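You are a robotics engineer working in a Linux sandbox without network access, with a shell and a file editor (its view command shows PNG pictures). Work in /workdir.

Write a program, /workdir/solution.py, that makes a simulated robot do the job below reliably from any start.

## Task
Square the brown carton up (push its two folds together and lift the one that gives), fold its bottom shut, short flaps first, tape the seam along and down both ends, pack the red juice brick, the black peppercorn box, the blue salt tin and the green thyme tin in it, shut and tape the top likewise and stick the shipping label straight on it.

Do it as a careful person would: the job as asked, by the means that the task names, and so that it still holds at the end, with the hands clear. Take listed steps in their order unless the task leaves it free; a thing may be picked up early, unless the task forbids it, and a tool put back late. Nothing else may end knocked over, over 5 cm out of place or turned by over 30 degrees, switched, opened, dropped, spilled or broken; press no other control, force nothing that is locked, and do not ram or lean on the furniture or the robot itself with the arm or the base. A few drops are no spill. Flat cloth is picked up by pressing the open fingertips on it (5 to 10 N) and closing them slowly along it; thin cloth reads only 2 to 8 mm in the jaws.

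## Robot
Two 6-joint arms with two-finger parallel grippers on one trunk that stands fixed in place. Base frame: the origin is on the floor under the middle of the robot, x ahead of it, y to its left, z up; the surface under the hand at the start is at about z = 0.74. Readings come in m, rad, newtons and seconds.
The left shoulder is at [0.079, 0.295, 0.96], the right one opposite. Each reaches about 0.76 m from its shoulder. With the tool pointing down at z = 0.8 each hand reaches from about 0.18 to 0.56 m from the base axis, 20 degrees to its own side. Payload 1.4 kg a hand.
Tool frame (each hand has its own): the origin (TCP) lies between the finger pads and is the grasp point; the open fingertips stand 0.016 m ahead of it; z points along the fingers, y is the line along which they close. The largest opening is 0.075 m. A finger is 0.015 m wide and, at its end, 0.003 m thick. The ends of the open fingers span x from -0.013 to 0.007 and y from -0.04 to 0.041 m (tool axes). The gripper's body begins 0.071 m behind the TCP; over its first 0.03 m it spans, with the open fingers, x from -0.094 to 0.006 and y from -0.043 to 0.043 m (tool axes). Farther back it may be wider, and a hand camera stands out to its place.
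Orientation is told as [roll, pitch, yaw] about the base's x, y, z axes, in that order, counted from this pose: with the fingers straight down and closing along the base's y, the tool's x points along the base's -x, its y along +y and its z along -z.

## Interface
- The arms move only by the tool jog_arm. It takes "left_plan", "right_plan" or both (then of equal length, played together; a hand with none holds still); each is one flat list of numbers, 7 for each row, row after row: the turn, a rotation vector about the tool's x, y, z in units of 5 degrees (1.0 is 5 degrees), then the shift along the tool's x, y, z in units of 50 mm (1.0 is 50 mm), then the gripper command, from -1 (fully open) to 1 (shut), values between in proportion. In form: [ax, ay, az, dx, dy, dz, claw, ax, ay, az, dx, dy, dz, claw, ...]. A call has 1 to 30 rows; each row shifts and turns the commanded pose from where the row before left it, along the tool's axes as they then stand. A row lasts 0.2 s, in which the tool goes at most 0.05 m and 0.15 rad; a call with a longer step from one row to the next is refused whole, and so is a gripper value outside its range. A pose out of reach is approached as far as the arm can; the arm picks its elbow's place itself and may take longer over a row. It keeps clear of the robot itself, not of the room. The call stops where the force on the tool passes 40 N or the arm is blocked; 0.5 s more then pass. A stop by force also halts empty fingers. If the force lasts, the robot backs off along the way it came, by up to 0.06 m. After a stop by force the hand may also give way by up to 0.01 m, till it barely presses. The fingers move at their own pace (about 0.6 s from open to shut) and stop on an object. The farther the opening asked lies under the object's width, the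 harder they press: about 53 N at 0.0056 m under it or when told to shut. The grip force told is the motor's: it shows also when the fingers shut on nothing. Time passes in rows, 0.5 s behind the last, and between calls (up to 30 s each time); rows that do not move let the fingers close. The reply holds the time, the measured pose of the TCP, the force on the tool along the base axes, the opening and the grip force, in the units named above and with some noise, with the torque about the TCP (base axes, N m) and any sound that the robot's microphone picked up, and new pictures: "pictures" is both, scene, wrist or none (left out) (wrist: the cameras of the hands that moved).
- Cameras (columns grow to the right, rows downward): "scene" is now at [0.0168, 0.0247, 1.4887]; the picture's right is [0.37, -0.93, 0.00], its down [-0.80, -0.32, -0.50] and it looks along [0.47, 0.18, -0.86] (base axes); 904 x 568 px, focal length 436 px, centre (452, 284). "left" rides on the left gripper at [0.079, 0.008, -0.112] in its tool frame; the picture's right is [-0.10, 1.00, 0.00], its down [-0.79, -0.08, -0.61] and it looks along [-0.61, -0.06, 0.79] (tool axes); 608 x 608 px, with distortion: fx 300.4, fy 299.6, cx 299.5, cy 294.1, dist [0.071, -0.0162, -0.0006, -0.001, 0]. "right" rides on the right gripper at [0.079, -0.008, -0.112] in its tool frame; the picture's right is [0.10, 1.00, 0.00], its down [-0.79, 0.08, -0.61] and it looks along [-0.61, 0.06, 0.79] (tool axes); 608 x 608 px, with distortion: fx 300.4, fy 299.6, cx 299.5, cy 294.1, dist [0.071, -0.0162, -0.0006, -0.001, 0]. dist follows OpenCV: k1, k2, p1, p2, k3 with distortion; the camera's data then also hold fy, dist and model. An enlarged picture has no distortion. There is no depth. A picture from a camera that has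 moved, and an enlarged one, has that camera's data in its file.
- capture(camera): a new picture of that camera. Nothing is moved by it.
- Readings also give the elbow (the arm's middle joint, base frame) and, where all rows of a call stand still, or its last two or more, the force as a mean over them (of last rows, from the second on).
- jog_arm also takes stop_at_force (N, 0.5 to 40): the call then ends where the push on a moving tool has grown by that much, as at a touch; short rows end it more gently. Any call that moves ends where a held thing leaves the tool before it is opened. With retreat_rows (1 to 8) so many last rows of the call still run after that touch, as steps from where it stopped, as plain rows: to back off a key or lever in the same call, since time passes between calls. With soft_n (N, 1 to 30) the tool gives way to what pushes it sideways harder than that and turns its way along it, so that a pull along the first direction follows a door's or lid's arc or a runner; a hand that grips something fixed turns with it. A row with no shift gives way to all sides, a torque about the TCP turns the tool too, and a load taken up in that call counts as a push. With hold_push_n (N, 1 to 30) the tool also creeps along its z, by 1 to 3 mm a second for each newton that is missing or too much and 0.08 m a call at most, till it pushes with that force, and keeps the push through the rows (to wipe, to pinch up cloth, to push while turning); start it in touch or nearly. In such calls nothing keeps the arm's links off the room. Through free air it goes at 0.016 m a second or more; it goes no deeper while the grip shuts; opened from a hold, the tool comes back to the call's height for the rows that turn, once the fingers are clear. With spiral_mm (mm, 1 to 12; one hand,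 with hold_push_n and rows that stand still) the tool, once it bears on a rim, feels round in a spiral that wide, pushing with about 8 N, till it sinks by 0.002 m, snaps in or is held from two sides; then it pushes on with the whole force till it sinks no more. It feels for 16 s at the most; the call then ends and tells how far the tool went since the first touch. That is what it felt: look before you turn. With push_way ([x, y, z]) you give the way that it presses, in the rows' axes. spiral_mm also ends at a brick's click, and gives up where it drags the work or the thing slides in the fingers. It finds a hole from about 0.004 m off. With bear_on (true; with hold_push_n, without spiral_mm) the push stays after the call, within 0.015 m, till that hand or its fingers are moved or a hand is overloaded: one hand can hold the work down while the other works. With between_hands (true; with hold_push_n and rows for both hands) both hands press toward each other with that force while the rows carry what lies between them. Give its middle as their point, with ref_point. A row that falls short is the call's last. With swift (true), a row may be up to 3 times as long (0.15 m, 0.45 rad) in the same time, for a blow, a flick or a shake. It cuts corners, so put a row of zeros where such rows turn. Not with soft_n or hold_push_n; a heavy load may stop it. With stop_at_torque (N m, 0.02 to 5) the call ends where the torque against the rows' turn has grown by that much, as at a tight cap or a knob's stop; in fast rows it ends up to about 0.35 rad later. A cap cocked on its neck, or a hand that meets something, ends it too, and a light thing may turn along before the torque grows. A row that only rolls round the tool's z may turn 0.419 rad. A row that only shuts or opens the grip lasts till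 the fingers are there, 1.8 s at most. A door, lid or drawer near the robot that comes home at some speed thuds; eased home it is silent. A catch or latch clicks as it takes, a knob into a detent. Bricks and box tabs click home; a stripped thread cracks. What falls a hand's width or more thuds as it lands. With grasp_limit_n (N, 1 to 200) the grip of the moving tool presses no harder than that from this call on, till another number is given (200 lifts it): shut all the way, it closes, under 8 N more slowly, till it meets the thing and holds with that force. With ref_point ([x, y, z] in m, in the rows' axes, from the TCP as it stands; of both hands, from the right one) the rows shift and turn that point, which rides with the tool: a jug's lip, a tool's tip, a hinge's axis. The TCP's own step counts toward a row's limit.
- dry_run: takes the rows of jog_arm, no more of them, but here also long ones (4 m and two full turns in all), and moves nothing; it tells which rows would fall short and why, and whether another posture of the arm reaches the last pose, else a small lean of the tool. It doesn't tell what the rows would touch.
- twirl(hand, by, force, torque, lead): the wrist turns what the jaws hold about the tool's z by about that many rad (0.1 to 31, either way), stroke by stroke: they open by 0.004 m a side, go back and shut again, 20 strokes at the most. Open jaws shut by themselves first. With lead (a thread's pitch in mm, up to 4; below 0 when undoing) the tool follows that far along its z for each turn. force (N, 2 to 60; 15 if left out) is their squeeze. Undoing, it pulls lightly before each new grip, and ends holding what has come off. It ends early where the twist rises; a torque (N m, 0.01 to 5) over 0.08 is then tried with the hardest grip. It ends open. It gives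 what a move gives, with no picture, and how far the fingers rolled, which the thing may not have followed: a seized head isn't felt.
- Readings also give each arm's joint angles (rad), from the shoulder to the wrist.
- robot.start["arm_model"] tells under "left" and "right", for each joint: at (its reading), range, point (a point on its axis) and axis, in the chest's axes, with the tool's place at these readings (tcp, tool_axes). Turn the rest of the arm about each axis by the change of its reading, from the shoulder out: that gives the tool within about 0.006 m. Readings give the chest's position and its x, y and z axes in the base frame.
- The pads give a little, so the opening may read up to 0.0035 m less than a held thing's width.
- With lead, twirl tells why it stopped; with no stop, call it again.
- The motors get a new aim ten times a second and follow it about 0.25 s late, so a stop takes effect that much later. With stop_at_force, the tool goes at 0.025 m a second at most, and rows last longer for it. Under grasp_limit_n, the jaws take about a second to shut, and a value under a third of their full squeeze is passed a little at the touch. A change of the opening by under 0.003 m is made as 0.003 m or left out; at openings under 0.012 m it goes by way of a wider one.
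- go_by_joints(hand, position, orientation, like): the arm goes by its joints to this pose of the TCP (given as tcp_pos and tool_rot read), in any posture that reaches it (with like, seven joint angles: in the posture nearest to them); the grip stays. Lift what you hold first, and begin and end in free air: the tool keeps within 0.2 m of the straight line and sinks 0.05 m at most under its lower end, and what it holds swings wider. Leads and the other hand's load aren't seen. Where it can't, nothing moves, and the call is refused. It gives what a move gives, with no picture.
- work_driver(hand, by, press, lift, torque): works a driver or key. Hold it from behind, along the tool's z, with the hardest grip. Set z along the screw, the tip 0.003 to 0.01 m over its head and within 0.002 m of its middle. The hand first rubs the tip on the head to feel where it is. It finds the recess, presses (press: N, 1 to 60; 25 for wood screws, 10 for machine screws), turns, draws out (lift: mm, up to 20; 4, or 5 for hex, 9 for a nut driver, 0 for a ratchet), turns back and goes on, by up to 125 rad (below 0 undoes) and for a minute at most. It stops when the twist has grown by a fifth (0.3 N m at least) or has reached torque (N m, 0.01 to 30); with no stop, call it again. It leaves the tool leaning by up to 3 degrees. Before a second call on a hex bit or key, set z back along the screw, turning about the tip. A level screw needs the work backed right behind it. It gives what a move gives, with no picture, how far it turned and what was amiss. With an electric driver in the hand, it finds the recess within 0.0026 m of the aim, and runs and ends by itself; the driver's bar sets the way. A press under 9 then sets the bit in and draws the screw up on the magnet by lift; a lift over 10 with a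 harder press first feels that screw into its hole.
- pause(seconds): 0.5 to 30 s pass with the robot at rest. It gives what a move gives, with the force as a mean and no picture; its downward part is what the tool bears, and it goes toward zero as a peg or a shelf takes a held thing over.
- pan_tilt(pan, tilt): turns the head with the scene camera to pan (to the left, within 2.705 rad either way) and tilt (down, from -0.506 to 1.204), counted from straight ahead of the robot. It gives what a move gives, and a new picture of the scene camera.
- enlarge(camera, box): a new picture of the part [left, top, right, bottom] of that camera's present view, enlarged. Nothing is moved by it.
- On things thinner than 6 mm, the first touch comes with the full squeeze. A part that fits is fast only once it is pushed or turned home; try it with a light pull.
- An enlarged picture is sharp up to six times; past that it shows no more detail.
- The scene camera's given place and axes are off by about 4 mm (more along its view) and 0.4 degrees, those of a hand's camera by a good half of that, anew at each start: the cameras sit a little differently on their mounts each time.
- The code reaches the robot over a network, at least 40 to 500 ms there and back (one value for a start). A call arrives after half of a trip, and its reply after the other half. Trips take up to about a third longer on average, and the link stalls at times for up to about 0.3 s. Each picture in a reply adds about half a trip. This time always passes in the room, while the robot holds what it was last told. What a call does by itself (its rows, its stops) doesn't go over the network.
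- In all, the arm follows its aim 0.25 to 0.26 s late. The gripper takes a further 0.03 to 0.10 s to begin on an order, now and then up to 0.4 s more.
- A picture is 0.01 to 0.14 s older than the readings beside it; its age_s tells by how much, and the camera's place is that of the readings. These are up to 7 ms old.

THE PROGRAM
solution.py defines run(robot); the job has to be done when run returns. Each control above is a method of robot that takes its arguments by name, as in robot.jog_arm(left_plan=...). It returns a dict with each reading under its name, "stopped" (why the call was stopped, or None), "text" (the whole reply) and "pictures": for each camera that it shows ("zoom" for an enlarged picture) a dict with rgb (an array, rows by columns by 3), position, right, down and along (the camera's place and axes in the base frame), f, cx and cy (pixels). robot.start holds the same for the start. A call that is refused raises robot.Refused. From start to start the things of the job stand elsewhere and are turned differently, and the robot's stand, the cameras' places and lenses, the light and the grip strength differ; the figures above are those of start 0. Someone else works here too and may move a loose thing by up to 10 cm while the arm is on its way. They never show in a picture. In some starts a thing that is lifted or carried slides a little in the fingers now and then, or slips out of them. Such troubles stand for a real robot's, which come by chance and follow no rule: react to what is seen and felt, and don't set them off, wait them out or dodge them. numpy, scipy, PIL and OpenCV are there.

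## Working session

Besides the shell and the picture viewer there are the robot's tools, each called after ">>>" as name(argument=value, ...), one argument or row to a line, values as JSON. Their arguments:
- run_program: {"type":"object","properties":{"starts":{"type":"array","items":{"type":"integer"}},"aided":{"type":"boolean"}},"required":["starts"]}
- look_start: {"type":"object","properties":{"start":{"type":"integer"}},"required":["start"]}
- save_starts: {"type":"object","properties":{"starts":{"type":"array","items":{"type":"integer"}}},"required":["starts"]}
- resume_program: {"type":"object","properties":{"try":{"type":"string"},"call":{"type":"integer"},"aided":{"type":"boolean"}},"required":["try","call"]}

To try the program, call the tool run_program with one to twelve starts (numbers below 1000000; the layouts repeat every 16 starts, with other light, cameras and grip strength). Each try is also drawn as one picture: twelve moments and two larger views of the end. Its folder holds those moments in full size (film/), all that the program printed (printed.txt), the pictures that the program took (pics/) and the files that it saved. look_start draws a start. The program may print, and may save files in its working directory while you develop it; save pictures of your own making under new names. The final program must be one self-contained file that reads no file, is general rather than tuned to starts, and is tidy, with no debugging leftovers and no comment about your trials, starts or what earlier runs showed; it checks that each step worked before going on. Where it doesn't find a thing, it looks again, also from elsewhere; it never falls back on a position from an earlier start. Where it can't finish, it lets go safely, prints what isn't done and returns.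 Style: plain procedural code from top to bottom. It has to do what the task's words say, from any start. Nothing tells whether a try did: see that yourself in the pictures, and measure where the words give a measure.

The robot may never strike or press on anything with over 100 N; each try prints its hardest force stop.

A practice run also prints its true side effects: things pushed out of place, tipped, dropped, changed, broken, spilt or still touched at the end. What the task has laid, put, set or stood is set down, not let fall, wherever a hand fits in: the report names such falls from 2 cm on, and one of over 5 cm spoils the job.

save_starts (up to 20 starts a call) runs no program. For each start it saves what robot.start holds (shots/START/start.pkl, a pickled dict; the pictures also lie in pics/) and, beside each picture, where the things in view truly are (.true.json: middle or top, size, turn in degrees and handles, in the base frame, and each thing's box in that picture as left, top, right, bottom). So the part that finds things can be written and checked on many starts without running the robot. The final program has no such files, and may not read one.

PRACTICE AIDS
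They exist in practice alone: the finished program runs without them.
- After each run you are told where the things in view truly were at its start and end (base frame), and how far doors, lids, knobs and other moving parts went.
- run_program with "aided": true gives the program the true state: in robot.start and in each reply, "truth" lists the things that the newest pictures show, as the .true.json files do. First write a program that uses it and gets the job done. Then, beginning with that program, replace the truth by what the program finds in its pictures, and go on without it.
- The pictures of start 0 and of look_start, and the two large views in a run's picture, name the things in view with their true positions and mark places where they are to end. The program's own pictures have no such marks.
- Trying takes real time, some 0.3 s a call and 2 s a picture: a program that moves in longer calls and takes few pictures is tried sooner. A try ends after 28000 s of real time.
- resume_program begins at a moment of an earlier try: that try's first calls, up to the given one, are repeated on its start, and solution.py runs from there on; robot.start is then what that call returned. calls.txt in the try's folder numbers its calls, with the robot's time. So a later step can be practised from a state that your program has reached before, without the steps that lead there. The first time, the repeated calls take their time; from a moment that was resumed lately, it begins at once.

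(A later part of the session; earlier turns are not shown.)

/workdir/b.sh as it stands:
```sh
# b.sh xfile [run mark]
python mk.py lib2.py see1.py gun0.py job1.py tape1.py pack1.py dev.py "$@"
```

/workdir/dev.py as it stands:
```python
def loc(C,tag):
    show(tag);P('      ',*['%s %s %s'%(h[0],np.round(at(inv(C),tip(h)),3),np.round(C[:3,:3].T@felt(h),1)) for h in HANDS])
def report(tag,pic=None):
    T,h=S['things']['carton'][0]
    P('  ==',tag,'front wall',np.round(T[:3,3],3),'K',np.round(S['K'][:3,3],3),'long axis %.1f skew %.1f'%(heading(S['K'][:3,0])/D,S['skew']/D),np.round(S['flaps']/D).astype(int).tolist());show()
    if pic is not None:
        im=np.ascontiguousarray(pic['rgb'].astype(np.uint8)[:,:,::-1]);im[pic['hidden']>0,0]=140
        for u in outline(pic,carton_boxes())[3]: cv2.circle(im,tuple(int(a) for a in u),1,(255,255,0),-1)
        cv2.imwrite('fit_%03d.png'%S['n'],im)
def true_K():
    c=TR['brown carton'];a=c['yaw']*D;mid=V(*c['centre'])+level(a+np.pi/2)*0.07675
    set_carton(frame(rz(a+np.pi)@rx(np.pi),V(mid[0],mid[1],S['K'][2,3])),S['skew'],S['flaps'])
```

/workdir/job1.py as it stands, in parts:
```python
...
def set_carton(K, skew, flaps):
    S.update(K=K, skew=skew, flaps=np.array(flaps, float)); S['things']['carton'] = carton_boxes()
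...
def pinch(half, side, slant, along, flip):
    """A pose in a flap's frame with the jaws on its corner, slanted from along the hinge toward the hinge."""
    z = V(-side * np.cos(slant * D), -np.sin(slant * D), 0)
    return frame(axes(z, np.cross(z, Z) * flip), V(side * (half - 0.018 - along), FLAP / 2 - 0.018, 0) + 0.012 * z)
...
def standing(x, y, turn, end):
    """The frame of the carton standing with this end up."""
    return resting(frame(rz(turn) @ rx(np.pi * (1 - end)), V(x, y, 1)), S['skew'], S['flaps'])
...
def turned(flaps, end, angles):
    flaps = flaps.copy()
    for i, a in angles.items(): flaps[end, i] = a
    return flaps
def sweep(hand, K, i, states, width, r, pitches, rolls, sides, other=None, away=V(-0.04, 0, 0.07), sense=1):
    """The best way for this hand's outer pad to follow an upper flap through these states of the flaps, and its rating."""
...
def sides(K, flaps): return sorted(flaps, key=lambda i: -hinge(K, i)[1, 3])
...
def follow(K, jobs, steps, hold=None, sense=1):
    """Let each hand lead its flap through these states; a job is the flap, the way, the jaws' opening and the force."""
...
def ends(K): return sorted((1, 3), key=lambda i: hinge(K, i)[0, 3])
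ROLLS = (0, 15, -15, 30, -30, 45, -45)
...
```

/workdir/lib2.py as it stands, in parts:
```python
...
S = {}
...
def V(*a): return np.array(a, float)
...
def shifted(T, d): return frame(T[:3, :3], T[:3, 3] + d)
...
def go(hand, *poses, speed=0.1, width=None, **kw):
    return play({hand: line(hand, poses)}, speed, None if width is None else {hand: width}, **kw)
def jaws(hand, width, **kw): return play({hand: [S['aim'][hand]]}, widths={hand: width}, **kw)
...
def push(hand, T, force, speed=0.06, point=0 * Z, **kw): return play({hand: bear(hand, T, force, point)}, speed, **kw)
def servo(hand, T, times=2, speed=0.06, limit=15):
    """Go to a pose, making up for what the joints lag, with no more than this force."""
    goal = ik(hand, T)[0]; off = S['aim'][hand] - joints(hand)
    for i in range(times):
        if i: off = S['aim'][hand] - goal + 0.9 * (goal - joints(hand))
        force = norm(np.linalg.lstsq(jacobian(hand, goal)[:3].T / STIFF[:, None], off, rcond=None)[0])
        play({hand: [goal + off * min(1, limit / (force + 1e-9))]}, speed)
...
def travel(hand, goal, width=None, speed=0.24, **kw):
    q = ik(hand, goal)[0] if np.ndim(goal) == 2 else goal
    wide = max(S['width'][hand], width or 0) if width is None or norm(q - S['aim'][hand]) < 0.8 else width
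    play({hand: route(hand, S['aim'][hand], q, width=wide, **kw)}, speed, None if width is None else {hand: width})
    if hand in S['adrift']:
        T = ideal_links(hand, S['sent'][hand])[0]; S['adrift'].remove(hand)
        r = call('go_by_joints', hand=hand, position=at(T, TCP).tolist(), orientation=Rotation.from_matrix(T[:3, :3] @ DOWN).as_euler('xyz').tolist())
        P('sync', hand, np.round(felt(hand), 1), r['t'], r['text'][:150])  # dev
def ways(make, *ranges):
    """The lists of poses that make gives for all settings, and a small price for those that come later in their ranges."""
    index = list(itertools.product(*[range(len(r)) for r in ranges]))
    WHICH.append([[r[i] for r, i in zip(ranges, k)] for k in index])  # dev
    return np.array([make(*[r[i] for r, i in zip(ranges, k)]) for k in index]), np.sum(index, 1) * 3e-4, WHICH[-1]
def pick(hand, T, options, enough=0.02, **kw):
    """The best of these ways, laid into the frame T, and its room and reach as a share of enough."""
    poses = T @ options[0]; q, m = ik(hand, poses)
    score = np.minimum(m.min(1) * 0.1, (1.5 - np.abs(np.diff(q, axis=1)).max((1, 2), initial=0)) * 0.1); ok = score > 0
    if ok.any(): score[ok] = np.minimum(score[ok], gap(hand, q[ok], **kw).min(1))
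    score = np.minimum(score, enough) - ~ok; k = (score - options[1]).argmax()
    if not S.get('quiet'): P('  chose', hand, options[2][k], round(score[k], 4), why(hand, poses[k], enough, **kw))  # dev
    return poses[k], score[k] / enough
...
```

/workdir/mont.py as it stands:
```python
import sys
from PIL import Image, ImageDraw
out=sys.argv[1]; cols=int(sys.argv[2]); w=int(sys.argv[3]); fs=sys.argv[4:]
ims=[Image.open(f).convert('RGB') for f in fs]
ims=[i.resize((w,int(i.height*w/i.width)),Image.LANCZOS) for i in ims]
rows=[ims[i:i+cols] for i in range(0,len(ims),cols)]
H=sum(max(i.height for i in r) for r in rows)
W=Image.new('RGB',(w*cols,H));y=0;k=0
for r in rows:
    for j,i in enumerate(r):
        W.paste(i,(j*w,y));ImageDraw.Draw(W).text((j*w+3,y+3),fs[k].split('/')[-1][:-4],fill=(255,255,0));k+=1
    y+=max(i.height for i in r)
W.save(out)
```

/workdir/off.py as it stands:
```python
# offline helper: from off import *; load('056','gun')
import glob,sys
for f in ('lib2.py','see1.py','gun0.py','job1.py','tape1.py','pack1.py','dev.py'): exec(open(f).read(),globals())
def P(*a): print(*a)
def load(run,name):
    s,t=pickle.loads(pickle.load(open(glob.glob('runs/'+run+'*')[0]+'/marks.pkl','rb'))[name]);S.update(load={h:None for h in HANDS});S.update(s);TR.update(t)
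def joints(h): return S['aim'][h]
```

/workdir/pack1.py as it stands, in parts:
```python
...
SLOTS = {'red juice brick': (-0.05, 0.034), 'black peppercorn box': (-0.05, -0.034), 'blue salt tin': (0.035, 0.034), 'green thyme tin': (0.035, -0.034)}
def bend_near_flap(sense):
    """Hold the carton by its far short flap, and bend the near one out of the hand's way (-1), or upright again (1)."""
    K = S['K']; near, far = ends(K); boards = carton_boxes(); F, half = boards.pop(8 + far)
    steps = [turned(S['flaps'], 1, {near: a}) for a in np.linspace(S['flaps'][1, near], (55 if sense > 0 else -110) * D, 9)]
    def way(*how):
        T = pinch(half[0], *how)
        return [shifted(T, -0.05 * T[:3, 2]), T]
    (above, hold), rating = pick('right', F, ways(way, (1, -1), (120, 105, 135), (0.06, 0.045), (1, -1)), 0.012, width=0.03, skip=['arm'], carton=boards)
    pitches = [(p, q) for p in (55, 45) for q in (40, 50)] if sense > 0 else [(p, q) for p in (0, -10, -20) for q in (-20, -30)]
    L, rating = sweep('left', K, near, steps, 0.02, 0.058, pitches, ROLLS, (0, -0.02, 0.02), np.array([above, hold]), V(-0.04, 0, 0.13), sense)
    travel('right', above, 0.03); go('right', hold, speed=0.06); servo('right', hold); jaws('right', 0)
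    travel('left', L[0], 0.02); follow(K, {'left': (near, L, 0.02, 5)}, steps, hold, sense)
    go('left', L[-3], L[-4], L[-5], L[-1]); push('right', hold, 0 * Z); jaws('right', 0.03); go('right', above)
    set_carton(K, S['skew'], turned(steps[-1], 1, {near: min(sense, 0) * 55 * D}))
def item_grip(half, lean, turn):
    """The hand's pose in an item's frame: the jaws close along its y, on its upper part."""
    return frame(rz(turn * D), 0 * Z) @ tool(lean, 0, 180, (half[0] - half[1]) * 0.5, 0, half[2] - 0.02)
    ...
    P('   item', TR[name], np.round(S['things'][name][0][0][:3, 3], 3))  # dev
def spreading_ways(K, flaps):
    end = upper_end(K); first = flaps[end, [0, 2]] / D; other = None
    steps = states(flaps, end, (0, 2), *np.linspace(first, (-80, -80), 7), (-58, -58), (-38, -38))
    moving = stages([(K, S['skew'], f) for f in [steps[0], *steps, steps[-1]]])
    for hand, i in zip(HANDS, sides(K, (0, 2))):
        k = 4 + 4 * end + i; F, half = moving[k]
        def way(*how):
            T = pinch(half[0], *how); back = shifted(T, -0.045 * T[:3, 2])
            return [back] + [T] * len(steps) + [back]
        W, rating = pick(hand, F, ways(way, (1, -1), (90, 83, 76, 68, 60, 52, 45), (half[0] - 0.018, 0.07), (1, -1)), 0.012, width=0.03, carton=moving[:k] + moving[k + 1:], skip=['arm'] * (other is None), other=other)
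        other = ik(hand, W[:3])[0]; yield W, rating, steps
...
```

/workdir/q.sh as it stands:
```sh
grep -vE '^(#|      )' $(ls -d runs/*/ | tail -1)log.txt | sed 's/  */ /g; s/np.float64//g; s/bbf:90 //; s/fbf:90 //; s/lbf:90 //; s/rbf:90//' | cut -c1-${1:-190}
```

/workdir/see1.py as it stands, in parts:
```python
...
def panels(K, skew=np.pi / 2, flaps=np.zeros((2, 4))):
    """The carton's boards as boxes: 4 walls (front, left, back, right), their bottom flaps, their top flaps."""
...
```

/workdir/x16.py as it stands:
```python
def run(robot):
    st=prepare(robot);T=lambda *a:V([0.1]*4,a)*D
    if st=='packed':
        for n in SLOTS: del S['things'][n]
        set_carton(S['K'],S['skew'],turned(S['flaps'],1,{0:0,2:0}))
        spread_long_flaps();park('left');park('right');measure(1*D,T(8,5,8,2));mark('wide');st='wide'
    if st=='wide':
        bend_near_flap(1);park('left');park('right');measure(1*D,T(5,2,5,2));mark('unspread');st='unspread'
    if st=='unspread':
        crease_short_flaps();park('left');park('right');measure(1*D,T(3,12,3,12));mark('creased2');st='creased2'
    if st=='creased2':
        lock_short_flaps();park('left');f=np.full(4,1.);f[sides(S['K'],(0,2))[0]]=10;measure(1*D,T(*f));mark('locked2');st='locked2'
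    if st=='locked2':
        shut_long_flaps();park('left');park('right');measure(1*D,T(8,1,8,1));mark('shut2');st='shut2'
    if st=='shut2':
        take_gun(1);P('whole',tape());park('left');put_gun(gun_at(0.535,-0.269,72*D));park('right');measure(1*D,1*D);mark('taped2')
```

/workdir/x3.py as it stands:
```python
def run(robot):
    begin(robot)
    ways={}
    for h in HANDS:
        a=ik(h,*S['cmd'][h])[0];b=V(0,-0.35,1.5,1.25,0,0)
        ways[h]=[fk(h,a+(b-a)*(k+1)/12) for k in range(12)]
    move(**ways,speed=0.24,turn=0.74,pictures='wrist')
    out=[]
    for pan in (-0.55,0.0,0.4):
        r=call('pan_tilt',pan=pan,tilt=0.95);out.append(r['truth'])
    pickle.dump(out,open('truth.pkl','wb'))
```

```bash
cd /workdir; python - <<'EOF'
s=open('pack1.py').read()
s=s[:s.index('def spreading_ways')]
a=s.index('def bend_near_flap');b=s.index('def item_grip')
s=s[:a]+'''def bending_ways(K, flaps, i, angle):
    boards = panels(K, S['skew'], flaps); F, half = boards.pop(8 + (i + 2) % 4); sense = np.sign(angle)
    steps = [turned(flaps, 1, {i: a}) for a in np.linspace(flaps[1, i], angle * D, 9)]
    def way(*how):
        T = pinch(half[0], *how)
        return [shifted(T, -0.05 * T[:3, 2]), T]
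    R, rating = pick('right', F, ways(way, (1, -1), (120, 105, 135), half[0] - V(0.012, 0.027), (1, -1)), 0.012, width=0.03, skip=['arm'], carton=boards); yield R, rating, steps
    pitches = [(p, q) for p in (55, 45) for q in (40, 50)] if sense > 0 else [(p, q) for p in (0, -10, -20, -30) for q in (-20, -30)]
    L, rating = sweep('left', K, i, steps, 0.02, 0.058, pitches, ROLLS, (0, -0.02, 0.02), R, V(-0.04, 0, 0.13) if i % 2 else V(0, 0, 0.09), sense); yield L, rating, steps
def bend_flap(i, angle):
    """Hold the carton by the opposite top flap, and bend this one to this angle, from which it springs back."""
    K = S['K']; ((above, hold), _, steps), (L, _, _) = bending_ways(K, S['flaps'], i, angle)
    travel('right', above, 0.03); go('right', hold, speed=0.06); servo('right', hold); jaws('right', 0)
    travel('left', L[0], 0.02); follow(K, {'left': (i, L, 0.02, 5 if i % 2 else 7)}, steps, hold, np.sign(angle))
    go('left', L[-3], L[-4], L[-5], L[-1]); push('right', hold, 0 * Z); jaws('right', 0.03); go('right', above)
    set_carton(K, S['skew'], turned(steps[-1], 1, {i: min(angle, 0) / 2 * D}))
'''+s[b:]
open('pack1.py','w').write(s)
EOF
cat > t10.py <<'EOF'
from off import *
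load('072','upright')
for x,y,t in ((0.43,0,163),(0.41,0,155),(0.45,0.02,155),(0.43,-0.02,165),(0.46,0,163)):
  K=standing(x,y,t*D,1);print(x,y,t)
  for W,r,s in bending_ways(K,S['flaps'],sides(K,(0,2))[0],-85): pass
  for W,r,s in bending_ways(K,S['flaps'],ends(K)[0],-110): pass
EOF
python t10.py
```

```text
0.43 0 163
  chose right [1, 120, np.float64(0.09), 1] 0.012 {}
  chose left [(-10, -20), -15, -0.02, 90] 0.008 {}
  chose right [1, 120, np.float64(0.06000000000000001), 1] 0.012 {}
  chose left [(0, -20), 0, 0, -90] 0.008 {}
0.41 0 155
  chose right [1, 120, np.float64(0.09), 1] 0.012 {}
  chose left [(-20, -20), -15, 0, 90] 0.008 {}
  chose right [1, 120, np.float64(0.06000000000000001), 1] 0.012 {}
  chose left [(0, -20), 0, 0, 90] 0.008 {}
0.45 0.02 155
  chose right [1, 120, np.float64(0.09), 1] 0.012 {}
  chose left [(-20, -20), -15, 0.02, 90] 0.008 {}
  chose right [1, 120, np.float64(0.06000000000000001), 1] 0.012 {}
  chose left [(0, -20), 0, 0, 90] 0.008 {}
0.43 -0.02 165
  chose right [1, 120, np.float64(0.09), 1] 0.012 {}
  chose left [(-10, -20), -15, -0.02, 90] 0.008 {}
  chose right [1, 120, np.float64(0.06000000000000001), 1] 0.012 {}
  chose left [(0, -20), 0, -0.02, -90] 0.008 {}
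0.46 0 163
  chose right [1, 120, np.float64(0.09), 1] 0.012 {}
  chose left [(-20, -20), -15, 0, 90] 0.008 {}
  chose right [1, 135, np.float64(0.06000000000000001), 1] 0.012 {}
  chose left [(0, -20), 0, 0, -90] 0.008 {}
```

```bash
cd /workdir; sed -i 's/spread_long_flaps();park/bend_flap(sides(S["K"],(0,2))[0],-85);park/; s/bend_near_flap(1)/bend_flap(ends(S["K"])[0],55)/' x16.py; sh b.sh x16.py 074 packed
```

```text
runs/074_start6 call 440
```

>>> resume_program(
  try="074_start6",
  call=440,
  aided=true,
)

```text
start 6: the program ran to its end; ended at 997 s after 178 calls; force stops 0; side effects: none; picture: runs/077_start6/film.png
truly, at the start (base frame, m): brown carton middle [0.505, 0.1, 0.742], turned -90.0 degrees; red juice brick middle [0.398, 0.269, 0.758], turned 2.0 degrees; brown carton inside top [0.458, 0.1, 0.818], turned -90.0 degrees; black peppercorn box middle [0.41, 0.37, 0.755], turned 0.0 degrees; blue salt tin middle [0.594, 0.443, 0.76], turned -133.0 degrees; green thyme tin middle [0.488, 0.39, 0.759], turned -179.0 degrees; shipping label middle [0.65, 0.3, 0.815], turned -90.0 degrees; brown carton back bottom flap middle [0.414, -0.05, 0.751], turned to 0.0 degrees (shut 90.0, open 0.0); brown carton front bottom flap middle [0.414, 0.1, 0.742], turned to 0.0 degrees (shut 90.0, open 0.0); brown carton left bottom flap middle [0.418, 0.13, 0.748], turned to 0.0 degrees (shut 90.0, open 0.0); brown carton right bottom flap middle [0.418, -0.08, 0.744], turned to -0.0 degrees (shut 90.0, open 0.0); brown carton back wall middle [0.505, -0.05, 0.751], turned to 178.0 degrees (shut 90.0, open 0.0); brown carton left wall middle [0.505, 0.13, 0.748], turned to 2.0 degrees (shut 90.0, open 0.0); brown carton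 back top flap middle [0.596, -0.05, 0.751], turned to 0.0 degrees (shut 90.0, open 0.0); brown carton left top flap middle [0.592, 0.13, 0.748], turned to 0.0 degrees (shut 90.0, open 0.0); brown carton front top flap middle [0.596, 0.1, 0.742], turned to 0.0 degrees (shut 90.0, open 0.0)
truly, at the end (base frame, m): brown carton middle [0.44, 0.086, 0.795], turned -21.0 degrees; shipping label middle [0.65, 0.3, 0.815], turned -90.0 degrees; purple shallot pot middle [0.4, -0.47, 0.76], turned 90.0 degrees; blue thyme pot middle [0.475, -0.47, 0.76], turned 90.0 degrees; green chives pot middle [0.4, -0.545, 0.76], turned 90.0 degrees
truly, parts that move: brown carton back bottom flap turns from 90 (shut) to 0 (open) degrees: 0 at the start, 0 to 90.1 on the way, 90 at the end; brown carton front bottom flap turns from 90 (shut) to 0 (open) degrees: 0 at the start, 0 to 90.1 on the way, 90 at the end; brown carton left bottom flap turns from 90 (shut) to 0 (open) degrees: 0 at the start, 0 to 89.8 on the way, 89.7 at the end; brown carton right bottom flap turns from 90 (shut) to 0 (open) degrees: -0 at the start, -0 to 89.7 on the way, 89.7 at the end; brown carton back wall turns from 90 (shut) to 0 (open) degrees: 178 at the start, 92.6 to 178 on the way, 92.6 at the end; brown carton left wall turns from 90 (shut) to 0 (open) degrees: 2 at the start, 2 to 87.4 on the way, 87.4 at the end; brown carton back top flap turns from 90 (shut) to 0 (open) degrees: 0 at the start, -0.6 to 90.3 on the way, 90.3 at the end; brown carton left top flap turns from 90 (shut) to 0 (open) degrees: 0 at the start, -54.4 to 104.6 on the way, 90 at the end
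```

```bash
cd /workdir; sh q.sh 150 | grep -v '^ T (' | cut -c1-150 | awk '/roller/{n++; if(n%3) next} {print}' | head -120
```

```text
 chose right [1, 120, (0.09), 1] 0.012 {}
 chose left [(0, -20), -15, -0.02, 90] 0.0078 {'arm': ((0.008), 0)}
 T fold ([0.454, 0.07, 0.795], -20.0, 90) ftf:-8 ltf:-54 lw:87 rw:87
 T fold ([0.454, 0.07, 0.795], -20.0, 90) ftf:-15 ltf:-54 lw:87 rw:87
 T fold ([0.454, 0.07, 0.795], -20.0, 90) ftf:-26 ltf:-54 lw:87 rw:87
 T fold ([0.454, 0.07, 0.795], -20.0, 90) ftf:-49 ltf:-54 lw:87 rw:87
 T fold ([0.454, 0.07, 0.795], -20.0, 90) ftf:-60 ltf:-54 lw:87 rw:87
 T fold ([0.454, 0.07, 0.795], -20.0, 90) ftf:-66 ltf:-54 lw:87 rw:87
 T fold ([0.454, 0.07, 0.795], -20.0, 90) ftf:-75 ltf:-54 lw:87 rw:87
 T fold ([0.454, 0.07, 0.795], -20.0, 90) ftf:-84 ltf:-54 lw:87 rw:87
 T fold ([0.454, 0.07, 0.795], -20.0, 90) ftf:-94 ltf:-54 lw:87 rw:87
 == measured 0.92 front wall [0.456 0.07 0.796] K [ 0.433 -0.003 0.796] long axis 160.1 skew 87.3 [[90, 89, 89, 90], [-48, -55, 6, 0]]
MARK wide 463
 chose right [1, 120, (0.06), 1] 0.012 {}
 chose left [(55, 40), 0, 0, 90] 0.008 {}
 T fold ([0.454, 0.07, 0.795], -20.0, 90) ftf:-47 ltf:-51 lw:87  rw:87
 T fold ([0.454, 0.07, 0.795], -20.0, 90) ftf:-47 ltf:-36 lw:87  rw:87
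 T fold ([0.454, 0.07, 0.795], -20.0, 90) ftf:-47 ltf:-18 lw:87  rw:87
 T fold ([0.454, 0.07, 0.795], -20.0, 90) ftf:-47 ltf:-5 lw:87  rw:87
 T fold ([0.454, 0.07, 0.795], -20.0, 90) ftf:-47 ltf:6 lw:87  rw:87
 T fold ([0.454, 0.07, 0.795], -20.0, 90) ftf:-47 ltf:16 lw:87  rw:87
 T fold ([0.454, 0.07, 0.795], -20.0, 90) ftf:-47 ltf:28 lw:87  rw:87
 T fold ([0.454, 0.07, 0.795], -20.0, 90) ftf:-47 ltf:40 lw:87  rw:87
 T fold ([0.454, 0.07, 0.795], -20.0, 90) ftf:-47 ltf:52 lw:87  rw:87
 == measured 0.84 front wall [0.456 0.07 0.796] K [ 0.432 -0.003 0.796] long axis 160.1 skew 87.8 [[90, 89, 89, 90], [-48, 0, 7, -1]]
MARK unspread 486
 chose right [(0, 0), -30, (0.0034817827365502983), 90] 0.008 {}
 chose left [(40, 40), -15, (0.0034817827365502983), 90] 0.008 {}
 T fold ([0.445, 0.075, 0.795], -21.0, 90) ftf:-47 ltf:8 lw:87  rtf:10 rw:87
 T fold ([0.437, 0.079, 0.795], -22.0, 90) ftf:-47 ltf:33 lw:87  rtf:14 rw:87
 T fold ([0.437, 0.079, 0.795], -22.0, 90) ftf:-47 ltf:48 lw:87  rtf:48 rw:87
 T fold ([0.437, 0.079, 0.795], -22.0, 90) ftf:-47 ltf:63 lw:87  rtf:64 rw:87
 T fold ([0.437, 0.079, 0.795], -22.0, 90) ftf:-47 ltf:82 lw:87  rtf:80 rw:87
 T fold ([0.437, 0.079, 0.795], -22.0, 90) ftf:-47 ltf:98 lw:87  rtf:91 rw:87
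 == measured 0.86 front wall [0.438 0.079 0.796] K [0.413 0.006 0.796] long axis 158.5 skew 87.6 [[90, 89, 89, 90], [-48, 48, -1, 52]]
MARK creased2 499
 chose right [(0, 0), (-20.0), (0.025), 90] 0.008 {}
 chose left [(45, 45), 0, (0.012), -90] 0.008 {}
 chose left [(55, 55), 15, 0, -90] 0.0055 {'arm': ((0.006), 6)}
 T fold ([0.437, 0.079, 0.795], -21.0, 90) ftf:-47 ltf:46 lw:87  rtf:56 rw:87
 T fold ([0.437, 0.079, 0.795], -21.0, 90) ftf:-47 ltf:68 lw:87  rtf:61 rw:87
 T fold ([0.437, 0.079, 0.795], -21.0, 90) ftf:-47 ltf:89 lw:87  rtf:71 rw:87
 T fold ([0.437, 0.079, 0.795], -21.0, 90) ftf:-47 ltf:104 lw:87  rtf:76 rw:87
 T fold ([0.437, 0.079, 0.795], -21.0, 90) ftf:-47 ltf:104 lw:87  rtf:84 rw:87
 T fold ([0.437, 0.079, 0.795], -21.0, 90) ftf:-47 ltf:105 lw:87  rtf:92 rw:87
 T held ([0.437, 0.079, 0.795], -21.0, 90) ftf:-47 ltf:97 lw:87  rtf:98 rw:87
 T fold ([0.437, 0.079, 0.795], -21.0, 90) ftf:-47 ltf:97 lw:87  rtf:98 rw:87
 T fold ([0.437, 0.079, 0.795], -21.0, 90) ftf:-25 ltf:97 lw:87  rtf:98 rw:87
 T fold ([0.437, 0.079, 0.795], -21.0, 90) ftf:-2 ltf:97 lw:87  rtf:98 rw:87
 T fold ([0.437, 0.079, 0.795], -21.0, 90) ftf:21 ltf:97 lw:87  rtf:98 rw:87
 T fold ([0.437, 0.079, 0.795], -21.0, 90) ftf:41 ltf:97 lw:87  rtf:98 rw:87
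 T fold ([0.437, 0.079, 0.795], -21.0, 90) ftf:59 ltf:97 lw:87  rtf:98 rw:87
 T fold ([0.437, 0.079, 0.795], -21.0, 90) ftf:73 ltf:97 lw:87  rtf:98 rw:87
 T over ([0.437, 0.079, 0.795], -21.0, 90) ftf:90 ltf:90 lw:87  rtf:90 rw:87
 == measured 0.89 front wall [0.437 0.078 0.796] K [0.412 0.005 0.796] long axis 158.8 skew 87.5 [[90, 89, 89, 90], [41, 86, -1, 86]]
MARK locked2 527
 chose left [(25, 10), 12, 0, -90] 0.008 {}
 chose right [(55, 55), 0, -0.03, 90] 0.0078 {'arm': ((0.008), 5)}
 T fold ([0.437, 0.079, 0.795], -21.0, 90) ftf:44 ltf:89 lw:87  rtf:84 rw:87
 T fold ([0.436, 0.079, 0.795], -21.0, 90) ftf:59 ltf:89 lw:87  rtf:86 rw:87
 T fold ([0.436, 0.079, 0.795], -21.0, 90) ftf:74 ltf:89 lw:87  rtf:88 rw:87
 T fold ([0.436, 0.079, 0.795], -21.0, 90) ftf:90 ltf:90 lw:87  rtf:90 rw:87
 T fold ([0.436, 0.079, 0.795], -21.0, 90) ftf:90 ltf:90 lw:87  rtf:90 rw:87
 T fold ([0.437, 0.079, 0.795], -21.0, 90) btf:7 ftf:90 ltf:90 lw:87  rtf:90 rw:87
 T fold ([0.437, 0.08, 0.795], -21.0, 90) btf:14 ftf:90 ltf:90 lw:87  rtf:90 rw:87
 T fold ([0.436, 0.083, 0.795], -19.0, 90) btf:24 ftf:90 ltf:90 lw:87  rtf:90 rw:87
 T fold ([0.436, 0.083, 0.795], -19.0, 90) btf:48 ftf:90 ltf:90 lw:87  rtf:90 rw:87
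 T fold ([0.436, 0.083, 0.795], -19.0, 90) btf:66 ftf:90 ltf:90 lw:87  rtf:90 rw:87
 T fold ([0.436, 0.083, 0.795], -19.0, 90) btf:83 ftf:90 ltf:90 lw:87  rtf:90 rw:87
 == measured 0.87 front wall [0.437 0.082 0.796] K [0.414 0.009 0.796] long axis 160.8 skew 87.5 [[90, 89, 89, 90], [51, 86, 41, 86]]
MARK shut2 546
 T 41 ([0.436, 0.083, 0.795], -19.0, 90) btf:42 ftf:51 ltf:89 lw:87  rtf:88
 T 56 ([0.439, 0.085, 0.795], -21.0, 90) btf:51 ftf:60 ltf:89 lw:87  rtf:89
 T 72 ([0.44, 0.086, 0.795], -21.0, 90) btf:70 ftf:76 ltf:89 lw:87  rtf:89
 T 90 ([0.44, 0.086, 0.795], -21.0, 90) btf:90 ftf:90 ltf:90 lw:87  rtf:90
 roller [-0.111 -0.001 -0.051] [-0.111 0. -0.048] 3 [6. 0. 2.] [5.5 2.1 2.8] L [ 0.074 -0.003 -0.003] []
 roller [-0.112 -0.001 -0.031] [-0.112 0. -0.031] 3 [6. 1.2 3.9] [5.5 2.3 4. ] L [ 0.074 -0.003 -0.003] []
 roller [-0.117 -0.004 -0.013] [-0.112 -0.003 -0.015] 3 [0.5 0. 1.5] [0.6 0.8 1.2] L [ 0.076 -0.003 -0.003] []
 roller [-0.087 0.003 0.01 ] [-0.09 0. 0.02] 3 [0. 0. 0.] [-0.2 1.7 2.1] L [ 0.077 -0.002 -0.003] ['heard: rip']
 roller [-0.068 0. 0.006] [-0.07 0. 0.007] 3 [ 0.7 0. -6. ] [ 0.5 0. -5.9] L [ 0.076 -0.003 -0.003] ['heard: rip']
 roller [-0.04 -0.004 0.006] [-0.042 0. 0.005] 3 [ 0.7 0. -6. ] [ 0.3 1.5 -5.5] L [ 0.217 -0.328 0.296] ['heard: rip']
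 roller [ 0.005 -0. 0.004] [0.009 0. 0.004] 22 [ 0.3 0.7 -6. ] [ 0.6 1.1 -5.4] L [ 0.217 -0.328 0.296] []
 roller [0.041 0. 0.002] [0.042 0. 0.003] 34 [ 1.6 1.7 -6. ] [ 1.2 0.9 -6.7] L [ 0.218 -0.328 0.297] []
 roller [0.078 0.004 0.003] [0.081 0. 0.003] 49 [ 0.7 0.8 -6. ] [-0.6 -1.1 -7.3] L [ 0.218 -0.328 0.297] []
 chose left [-0.04, 0, 20, 120, 180] 0.02 {}
 roller [0.124 0. 0.003] [0.127 0. 0.003] 52 [0. 0. 0.] [1.9 1.7 1. ] L [-0.036 -0.004 -0.005] []
 roller [ 0.116 0.01 -0.041] [ 0.116 0. -0.032] 52 [-6. -0. -2.] [-6.1 -1. -1.2] L [-0.033 -0.004 -0.006] []
 rip rip rip rip rip rip rip rip rip rip rip rip rip
 roller [ 0.118 0.005 -0.061] [ 0.116 0.008 -0.059] 36 [-4. -0. -0.] [-2.5 2.3 1.3] L [-0.033 -0.003 -0.005] ['heard: snap']
whole True
 == measured 0.74 front wall [0.44 0.085 0.796] K [0.416 0.012 0.796] long axis 158.8 skew 87.5 [[90, 89, 89, 90], [90, 90, 90, 90]]
MARK taped2 618
```

View /workdir/runs/077_start6/film.png

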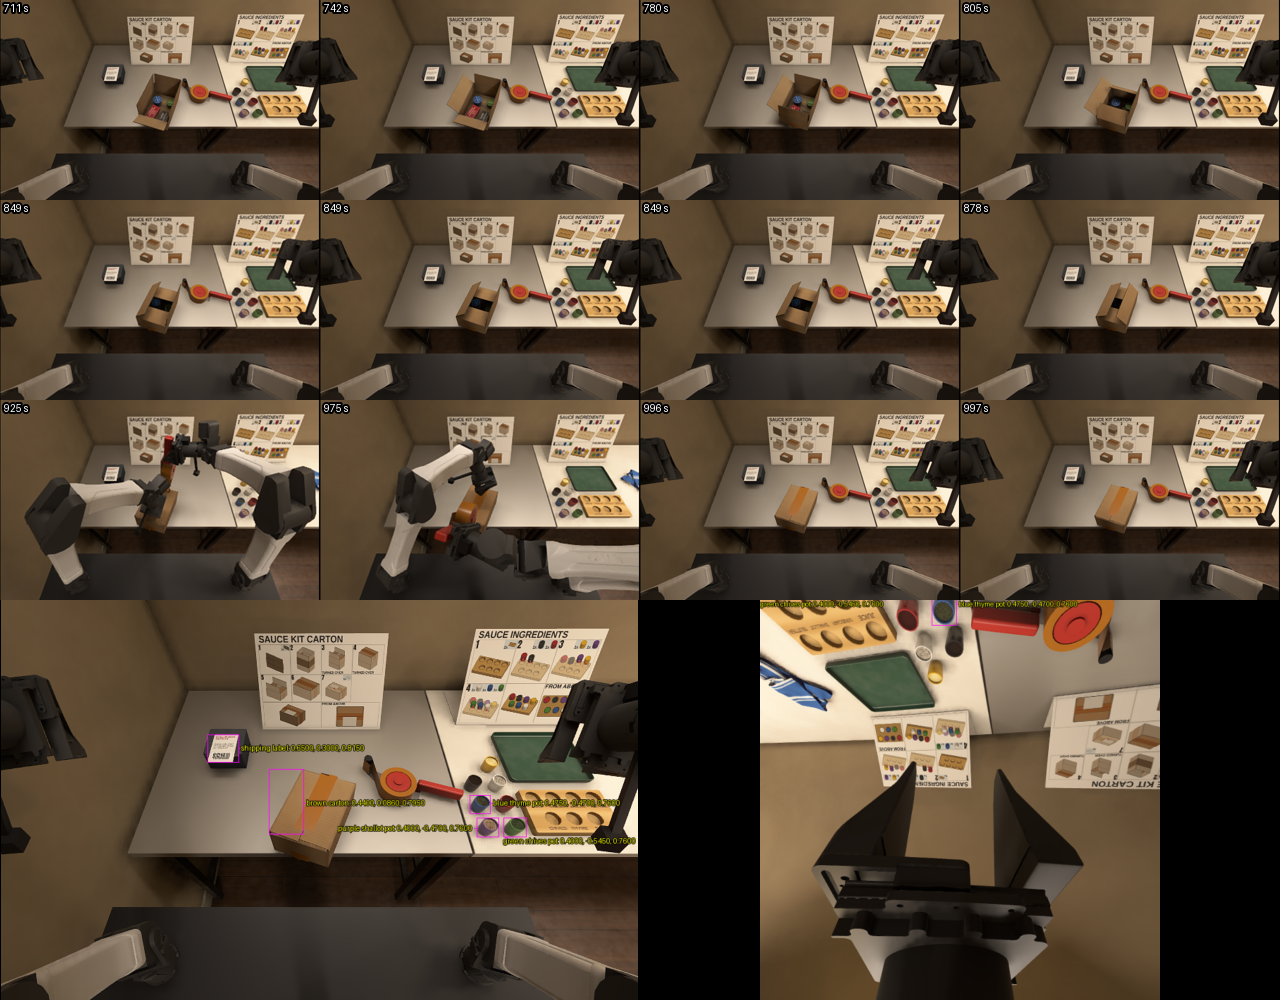

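```bash
cd /workdir; grep -l label x*.py; grep -n -i -B2 -A12 'label' x4.py x3.py x5.py | head -80; ls runs/021*/pics | head -40; ls v
```

```text
x6.py
x7.py
103_scene.json
103_scene.png
116_scene.json
116_scene.png
117_zoom.json
117_zoom.png
129_scene.json
129_scene.png
130_zoom.json
130_zoom.png
141_scene.json
141_scene.png
142_zoom.json
142_zoom.png
151_left.json
151_left.png
153_left.json
153_left.png
155_scene.json
155_scene.png
156_zoom.json
156_zoom.png
158_scene.json
158_scene.png
159_zoom.json
159_zoom.png
161_scene.json
161_scene.png
162_zoom.json
162_zoom.png
164_scene.json
164_scene.png
165_zoom.json
165_zoom.png
166_left.json
166_left.png
a.png
all0.png
all1.png
b.png
cal.pkl
```

```bash
cd /workdir; cat job1_old.py | head -120; cat shots/6/*scene.true.json 2>/dev/null | head -c 3000; ls shots/6 shots/6/pics
```

```text
# ---- the carton
def carton_boxes(): return panels(S['K'], S['skew'], S['flaps'])
def set_carton(K, skew, flaps):
    S.update(K=K, skew=skew, flaps=np.array(flaps, float)); S['things']['carton'] = carton_boxes()
def resting(K, skew, flaps):
    """The carton's frame, moved up or down till its lowest corner is on the table."""
    return shifted(K, (TABLE - min(at(T, CORNERS * half)[:, 2].min() for T, half in panels(K, skew, flaps))) * Z)
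def sheet():
    """The frame of the lying carton's front wall: x toward the top flaps, y toward the left fold."""
    K = S['K']; p = at(K, V(np.cos(S['skew']), -np.sin(S['skew']), 0) * WIDTH / 2)
    return frame(rz(heading(K[:3, 2])), V(p[0], p[1], TABLE))
def scene(point, half=None):
    """A picture from the head, turned to the point; with half, enlarged to that many metres round it."""
    pic = look('scene')
    if half is None: return pic
    u = pixel(pic, point); r = half * pic['M'][0, 0] / norm(point - pic['T'][:3, 3]); h, w = pic['hidden'].shape; r = V(r * w / h, r)
    u = np.clip(u, r, V(w, h) - r)
    return view('scene', call('enlarge', camera='scene', box=[int(a) for a in np.r_[u - r, u + r]])['pictures']['zoom'])
def measure(skew=3 * D, flaps=8 * D, place=0.02, turn=10 * D):
    """Look at the carton where it rests, and fit its place, skew and flaps, each within about that much of what is expected."""
    K, was = S['K'], S['flaps']; pics = [scene(K[:3, 3], 0.2)]
    lying = abs(K[2, 1]) > 0.7
    def state(x):
        a, f = S['skew'] + x[3], was + x[4:].reshape(2, 4); T = frame(rz(x[2]) @ K[:3, :3], K[:3, 3] + V(x[0], x[1], 0))
        if lying: T[2, 3] = TABLE + BOARD + np.sin(a) * WIDTH / 2
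        return T, a, f
    spread = np.r_[place, place, turn, skew, np.broadcast_to(flaps, (2, 4)).ravel()]
    fits = [fit_outline(pics, lambda x: panels(*state(x)), V(0, 0, 0, s * skew, *[0] * 8), spread, (48, 32, 16, 8, 5)) for s in (0, -1, 1)]
    x, share = max(fits, key=lambda f: f[1])[:2]
    set_carton(*state(x))
    report('measured %.2f' % share, pics[0])  # dev
    return share
def slide_flat(goal):
    """Drag the flat carton under the open fingertips till its front wall has this frame."""
    C = sheet(); turn = wrap(heading(goal[:3, 0]) - heading(C[:3, 0]))
    def grip(hand_turn, y, z): return frame(aim_axes(0, 0, hand_turn * D), V(0, y, z))
    mk = lambda c, y: [T @ grip(c, y, z) for T, z in ((C, 0.05), (C, 0.01), (between(C, goal, 0.5), 0.01), (goal, 0.01), (goal, 0.05))]
    up, down, *way, off = mk(*choose('right', mk, range(0, 360, 30), (-0.075, -0.11, -0.14), width=0.07, touch=['table', 'carton'], cost=lambda c, y: -y * 0.01))
    travel('right', up, 0.07); go('right', shifted(down, -0.008 * Z)); push('right', down, -7 * Z)
    push('right', [between(down, way[-1], t) for t in np.linspace(0, 1, 9)[1:]], -7 * Z + 3 * unit(way[-1][:3, 3] - down[:3, 3] + 1e-6))
    push('right', way[-1], -3 * Z); go('right', off)
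    set_carton(goal @ inv(C) @ S['K'], S['skew'], S['flaps'])
def notch(C, angle, dip, toward, camera, x=0.0, width=0.025):
    """The pose in which the open fingertips straddle the lying carton's right fold when its walls stand at this angle."""
    dip = max(dip * D, 0.4 * angle); yaw = heading(C[:3, 0]); R = aim_axes(np.pi / 2 - dip, yaw + toward * D, yaw + (toward + camera) * D); a = max(angle, dip)
    fold = V(x, -LENGTH / 2 - WIDTH * np.cos(angle) - BOARD * np.sin(angle), BOARD + WIDTH * np.sin(angle) - BOARD * np.cos(angle))
    deep = min(width * np.cos(dip) / np.sin(a), (fold[2] + 0.002) / np.sin(dip))
    return frame(R, at(C, fold + deep * V(0, np.cos(a), -np.sin(a))) + np.sign(R[2, 1]) * R[:, 1] * width / 2)
def open_carton():
    """Raise the back flap, pin the front flap under it, and lift the right fold."""
    C = sheet(); A = C[:3, :3]; yaw = heading(A[:, 0]); spot = lambda R, *p: frame(R, at(C, *p))
    mk = lambda l, t: [spot(aim_axes(l * D, yaw + t * D, yaw + (t + 90) * D), *p) for p in ((-0.155, -0.13, 0.04), (-0.155, -0.13, 0), (-0.1, -0.13, 0.06), (-0.06, -0.07, 0.004))]
    RL = mk(*choose('left', mk, (48, 44), (0, -10, -20), width=0, touch=['table'], skip=['arm', 'carton'], cost=lambda l, t: -(l + t / 2) * 1e-4))[0][:3, :3]
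    mk = lambda l, t, c: [spot(aim_axes(l * D, yaw + t * D, yaw + (t + c) * D), -0.012, -0.165, z) for z in (0.05, 0.011)]
    up, down = mk(*choose('right', mk, (15, 30), range(60, 121, 30), range(0, 360, 30), width=0, touch=['table', 'carton'], force=-14 * Z - 3 * A[:, 0], other=bear('left', [spot(RL, -0.09, -0.13, 0.065), spot(RL, -0.06, -0.07, 0.01)], 6 * A[:, 0]), cost=lambda l, t, c: l * 1e-4, enough=0.025))
    travel('right', up, 0); go('right', shifted(down, -0.008 * Z)); push('right', down, -12 * Z)
    travel('left', spot(RL, -0.145, -0.13, 0.04), 0)
    go('left', spot(RL, -0.145, -0.13, -0.004), speed=0.05); loc(C, 'table')
    go('left', spot(RL, -0.135, -0.13, -0.001), spot(RL, -0.118, -0.13, -0.001), speed=0.025); anchor = tip('right')
    play({'left': bear('left', frame(RL, tip('left')), 4 * A[:, 0]), 'right': bear('right', down, -14 * Z - 3 * A[:, 0])}, 0.06); e = at(inv(C), tip('left')) - (tip('right') - anchor) @ A
    loc(C, 'edge')  # dev
    moved = lambda: (tip('right') - anchor) * V(1, 1, 0)
    for a in V(10, 20, 30, 42, 55) * D:
        servo('left', shifted(spot(RL, e[0] + FLAP * (1 - np.cos(a)) + 0.003, -0.13, e[2] + FLAP * np.sin(a) + 0.003), moved()), limit=9)
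        loc(C, 'flap')  # dev
    for p in ((-0.098, -0.1, 0.036), (-0.08, -0.07, 0.016), (-0.064, -0.07, 0.003)): servo('left', shifted(spot(RL, *p), moved()), limit=7)
    pin = frame(RL, tip('left')); push('left', pin, -8 * Z); push('left', pin, -16 * Z); C = shifted(C, moved()); go('right', shifted(pose('right'), 0.05 * Z))
    loc(C, 'pinned')  # dev
    low = -np.sign(RL[2, 1]) * Y
    def wedge(w): push('left', shifted(pin, -RL @ low * w / 2), -16 * Z, point=low * w / 2, widths={'left': w})
    for w in (0.02, 0.04, 0.06): wedge(w)
    loc(C, 'wedged')  # dev
    def mk(d, t, c):
        arc = [notch(C, a * D, d, t, c, -0.02) for a in (10, 20, 30, 40, 50)]
        return [shifted(arc[0], A @ V(0, -0.03, 0.06)), shifted(arc[0], A @ V(0, -0.03, 0.003))] + arc
    up, down, *arc = mk(*choose('right', mk, (42, 48, 54, 60), range(70, 111, 10), (90, -90), width=0.025, touch=['table'], skip=['carton'], cost=lambda d, t, c: (abs(t - 90) + d) * 1e-4, enough=0.015))
    travel('right', up, 0.025); go('right', down, arc[0], speed=0.05)
    loc(C, 'under')  # dev
    for T in arc[1:]:
        push('right', T, A @ V(0, 5, 4))
        loc(C, 'lift')  # dev
    wedge(0)
    go('right', arc[-2], arc[-3], shifted(arc[-3], A @ V(0, -0.045, 0)), shifted(arc[-3], A @ V(0, -0.06, 0.05)))
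    push('left', pin, 0 * Z); go('left', up_from(pin))
    flaps = np.zeros((2, 4)); flaps[0, 2] = -30 * D
    set_carton(flat_frame(*at(C, 0.012, 0.005, 0)[:2], yaw, 20 * D), 20 * D, flaps)
def up_from(T): return shifted(T, 0.015 * Z - 0.09 * T[:3, 2] * V(1, 1, 0.6))
def bend_walls(angle, shift):
    """Push the two folds together till the walls stand at this angle; the left fold moves to the right by shift meanwhile."""
    C = sheet(); A = C[:3, :3]; yaw = heading(A[:, 0]); skew = S['skew']
    angles = np.linspace(skew, 110 * D, 7); slid = [shifted(C, -A[:, 1] * shift * s) for s in (np.cos(skew) - np.cos(angles)) / (np.cos(skew) - np.cos(110 * D))]
    def mk(l, t, c):
        R = aim_axes(l * D, yaw + t * D, yaw + (t + c) * D)
        return [frame(R, at(C, 0, LENGTH / 2 + 0.015, z)) for z in (0.06, 0.003)] + [frame(R, at(G, 0, LENGTH / 2 + 0.003, 0.003)) for G in slid]
    up, down, *stop = mk(*choose('left', mk, (48, 44), range(-105, -59, 15), (90, -90), width=0, touch=['table'], skip=['carton', 'arm'], cost=lambda l, t, c: (abs(t + 90) - l) * 1e-4, enough=0.015))
    mk = lambda *way: [shifted(notch(C, skew, *way), A @ V(0, -0.045, 0.04))] + [notch(G, a, *way) for G, a in zip(slid + slid[-1:], [*angles, angle])]
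    way = choose('right', mk, (42, 48, 54), range(70, 111, 10), (90, -90), width=0.025, touch=['table'], skip=['carton', 'arm'], cost=lambda d, t, c: (abs(t - 90) + d) * 1e-4, enough=0.015); near, *arc, last = mk(*way)
    travel('left', up, 0); go('left', shifted(down, -0.006 * Z)); push('left', stop[0], -3 * Z)
    travel('right', near, 0.025); go('right', shifted(arc[0], -0.03 * A[:, 1]), arc[0])
    loc(C, 'set')  # dev
    for L, R, a in zip(stop, arc, angles):
        F = (4 if a == skew else min(11, 6.3 * norm(L[:3, 3] - R[:3, 3]) / np.sin(a) / 0.25)) * unit(L[:3, 3] - R[:3, 3])
        play({'left': bear('left', L, -F * V(1, 1, 0) - 3 * Z), 'right': bear('right', R, F)}, 0.08)
        loc(C, round(a / D))  # dev
    G = slid[-1]; F = A @ V(0, 3, -11)
    play({'left': bear('left', stop[-1], -3 * A[:, 1] - 2 * Z), 'right': bear('right', notch(G, 115 * D, *way), F)}, 0.08)
    loc(C, 'down')  # dev
    go('left', shifted(stop[-1], A @ V(0, 0.02, 0.02)), shifted(stop[-1], A @ V(0, 0.11, 0.11)))
    loc(C, 'left off')  # dev
    for a in np.linspace(115 * D, angle, 4)[1:]:
        push('right', notch(G, a, *way), A @ V(0, 2, -9))
        loc(C, (round(a / D), np.round(notch(G, a, *way)[2, 3] - TABLE, 3)))  # dev
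    rest = 0.7 * (angle - 15 * D)
    for a, f in ((angle - 15 * D, 6), (angle - 30 * D, 3), (rest, 0)):
        push('right', notch(G, a, *way), A @ V(0, 0.2, -1) * f)
        loc(C, 'back')  # dev
    go('right', shifted(notch(G, rest, *way), A @ V(0, -0.06, 0.05)))
    set_carton(flat_frame(*G[:2, 3], yaw, rest), rest, S['flaps'])
shots/6:
pics
start.pkl

shots/6/pics:
000_left.json
000_left.png
000_left.true.json
000_right.json
000_right.png
000_right.true.json
000_scene.json
000_scene.png
000_scene.true.json
```

```bash
cd /workdir; cat x7.py; sed -i 's/^xx//' m.sh; cat m.sh; python mont.py v/a.png 3 520 runs/021*/pics/15[1369]_*.png runs/021*/pics/16[256]_*[mt].png; grep -vE '^#' runs/021*/log.txt | cut -c1-200 | tail -20
```

```text
def press(moves,speed=0.05,**kw):
    """moves: hand -> (pose, force, point)"""
    ways={}
    for h,(T,F,pt) in moves.items():
        q=ik(h,shifted(T,-T[:3,:3]@pt))[0];ways[h]=[q+give(h,q,F,pt)]
    return play(ways,speed,**kw)
def run(robot):
    st=prepare(robot)
    C=frame(rz((TR['brown carton']['yaw']+90)*D),(*TR['brown carton']['centre'][:2],TABLE));A=C[:3,:3];yaw=heading(A[:,0])
    W=lambda R,*p:frame(R,at(C,*p))
    w=0.04;S['things']['label']=[box(true_frame('shipping label'),0.076,0.114,0.004)];C=shifted(C,-0.025*A[:,0])
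    mk=lambda l,t,c:[W(aim_axes(l*D,yaw+t*D,yaw+c*D),0,0.122,z) for z in (0.05,0.002)]
    RL=mk(*choose('left',mk,(35,40),(-90,-75,-60),(0,15,-15,180,165,195),width=0,touch=['table'],skip=['arm'],cost=lambda l,t,c:abs(t+90)*1e-4))[0][:3,:3]
    mk=lambda l,t,c:[W(aim_axes(l*D,yaw+t*D,yaw+c*D),0,y,z) for y,z in ((-0.26,0.012),(-0.1,0.15),(0.015,0.09))]
    RR=mk(*choose('right',mk,(25,30),(90,),(0,180),width=w,touch=['table'],skip=['arm']))[0][:3,:3]
    pl=V(0,0,0);pr=V(0,-np.sign(RR[2,1])*w/2,0)
    def loc(tag):
        show(tag);P('      L',np.round(at(inv(C),tip('left')),3),np.round(A.T@felt('left'),1),'R',np.round(at(inv(C),at(pose('right'),pr)),3),np.round(A.T@felt('right',pr),1))
    TR_=lambda *p:shifted(W(RR,*p),-RR@pr)
    travel('left',W(RL,0,0.122,0.06),0);travel('right',TR_(0,-0.275,0.06),w)
    go('left',W(RL,0,0.122,-0.006),speed=0.06);go('right',TR_(0,-0.275,-0.006),speed=0.06);loc('down')
    press({'left':(W(RL,0,0.1,-0.004),0*Z,pl),'right':(W(RR,0,-0.25,-0.004),0*Z,pr)});loc('touch')
    for F in (6,12,18,24):
        press({'left':(W(RL,0,0.108,0),A@V(0,-F,-2),pl),'right':(W(RR,0,-0.256,0.001),A@V(0,F,0),pr)});loc(F)
    for z,F in ((0.012,24),(0.025,24),(0.04,24),(0.055,24),(0.07,20)):
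        th=np.arcsin(z/0.15);d=unit(V(0,0.21+0.15*np.cos(th),-z))
        press({'left':(W(RL,0,0.108,0),A@V(0,-F,-2),pl),'right':(W(RR,0,-0.106-0.15*np.cos(th),z),A@(d*F+V(0,0,1.5)),pr)});loc(z)
    snap();mark('opened')
    if TR['left wall']['now']<10: return
    for a,F in ((40,14),(55,12),(70,11),(85,11),(98,11)):
        th=a*D;z=0.145*np.sin(th);d=unit(V(0,0.21+0.15*np.cos(th),-z))
        press({'left':(W(RL,0,0.108,0),A@V(0,-F*d[1],-2),pl),'right':(W(RR,0,-0.108-0.145*np.cos(th),z+0.002),A@(d*F),pr)});loc(a)
    snap();mark('upright')
# m.sh cols width pattern [tail n]: montage of last run's pictures
R=$(ls -d runs/* | tail -1); F=$(ls $R/pics/*.png | grep -v '/000_' | grep -E "$3" | tail -${4:-12}); [ -n "$F" ] && python mont.py v/a.png $1 $2 $F
   gun 0 off (array([-1.,  2.,  1.]), -7.0, 91) | model -10 90 beta 61 roller [ 0.606 -0.003  0.762] F [-1.4 -0.6 -1.6] o 0.0218
   gun 0.03 off (array([1., 4., 3.]), -8.0, 91) | model -11 89 beta 61 roller [ 0.583 -0.001  0.762] F [-8.1 -3.3  2.4] o 0.0218
   gun 0.06 off (array([0., 4., 3.]), -8.0, 90) | model -11 89 beta 61 roller [0.552 0.004 0.761] F [-7.8 -2.9  2.2] o 0.0218
   gun 0.06 off (array([-1., -0.,  1.]), 113.0, 93) | model 178 90 beta -2 roller [0.538 0.011 0.764] F [ 0.3  0.5 -4.8] o 0.0218
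   gun 0.09 off (array([-0.,  2.,  4.]), 67.0, 94) | model 14 90 beta 1 roller [0.527 0.015 0.764] F [-0.3 -0.3 -4.2] o 0.0218
   gun 0.12 off (array([-1.,  2.,  3.]), 60.0, 94) | model 12 91 beta 1 roller [0.499 0.022 0.764] F [-0.5 -0.7 -3.8] o 0.0218
   gun 0.12 off (array([-1., -1.,  2.]), 162.0, 92) | model 172 89 beta -18 roller [0.473 0.021 0.764] F [ 0.4 -0.3 -3.3] o 0.0218
   gun 0.09 off (array([ 1., -2., -0.]), 166.0, 91) | model 174 89 beta -21 roller [0.481 0.018 0.764] F [ 1.2 -1.4 -3. ] o 0.0218
   gun 0.06 off (array([ 1., -1., -0.]), 166.0, 91) | model 174 89 beta -22 roller [0.512 0.012 0.765] F [ 1.1 -0.7 -3.3] o 0.0218
UNREACHABLE right [ 0.2368  1.2684  0.2411  0.6525  1.1872 -0.3134] -0.028666431832848893
  chose left (70, 90) 0.0334
   label at ([0.65, 0.3, 0.815], -90.0, 0, [0.814, 0.816]) tip [0.609 0.3   0.815] [ 5.5  0.9 -2.4] 0.0296
   label shut ([0.651, 0.3, 0.821], -90.0, 0, [0.815, 0.828]) tip [0.611 0.3   0.82 ] [ 5.1  1.1 -2.9] 0.0004
   label [0.   0.   0.01] ([0.651, 0.3, 0.823], -90.0, 5, [0.815, 0.831]) tip [0.611 0.299 0.824] [-3.8 -0.5  0.7] 0.0004
   label [-0.005  0.     0.03 ] ([0.644, 0.301, 0.832], -90.0, 18, [0.815, 0.849]) tip [0.605 0.3   0.841] [-3.5 -0.4  1. ] 0.0004
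   label [-0.02  0.    0.06] ([0.625, 0.303, 0.851], -90.0, 33, [0.822, 0.88]) tip [0.591 0.3   0.872] [-5.6 -0.8  1.8] 0.0004
   label [-0.05  0.    0.1 ] ([0.595, 0.302, 0.892], -90.0, 34, [0.863, 0.921]) tip [0.562 0.3   0.914] [-5.2 -0.5  1.4] 0.0004
MARK label 139
```

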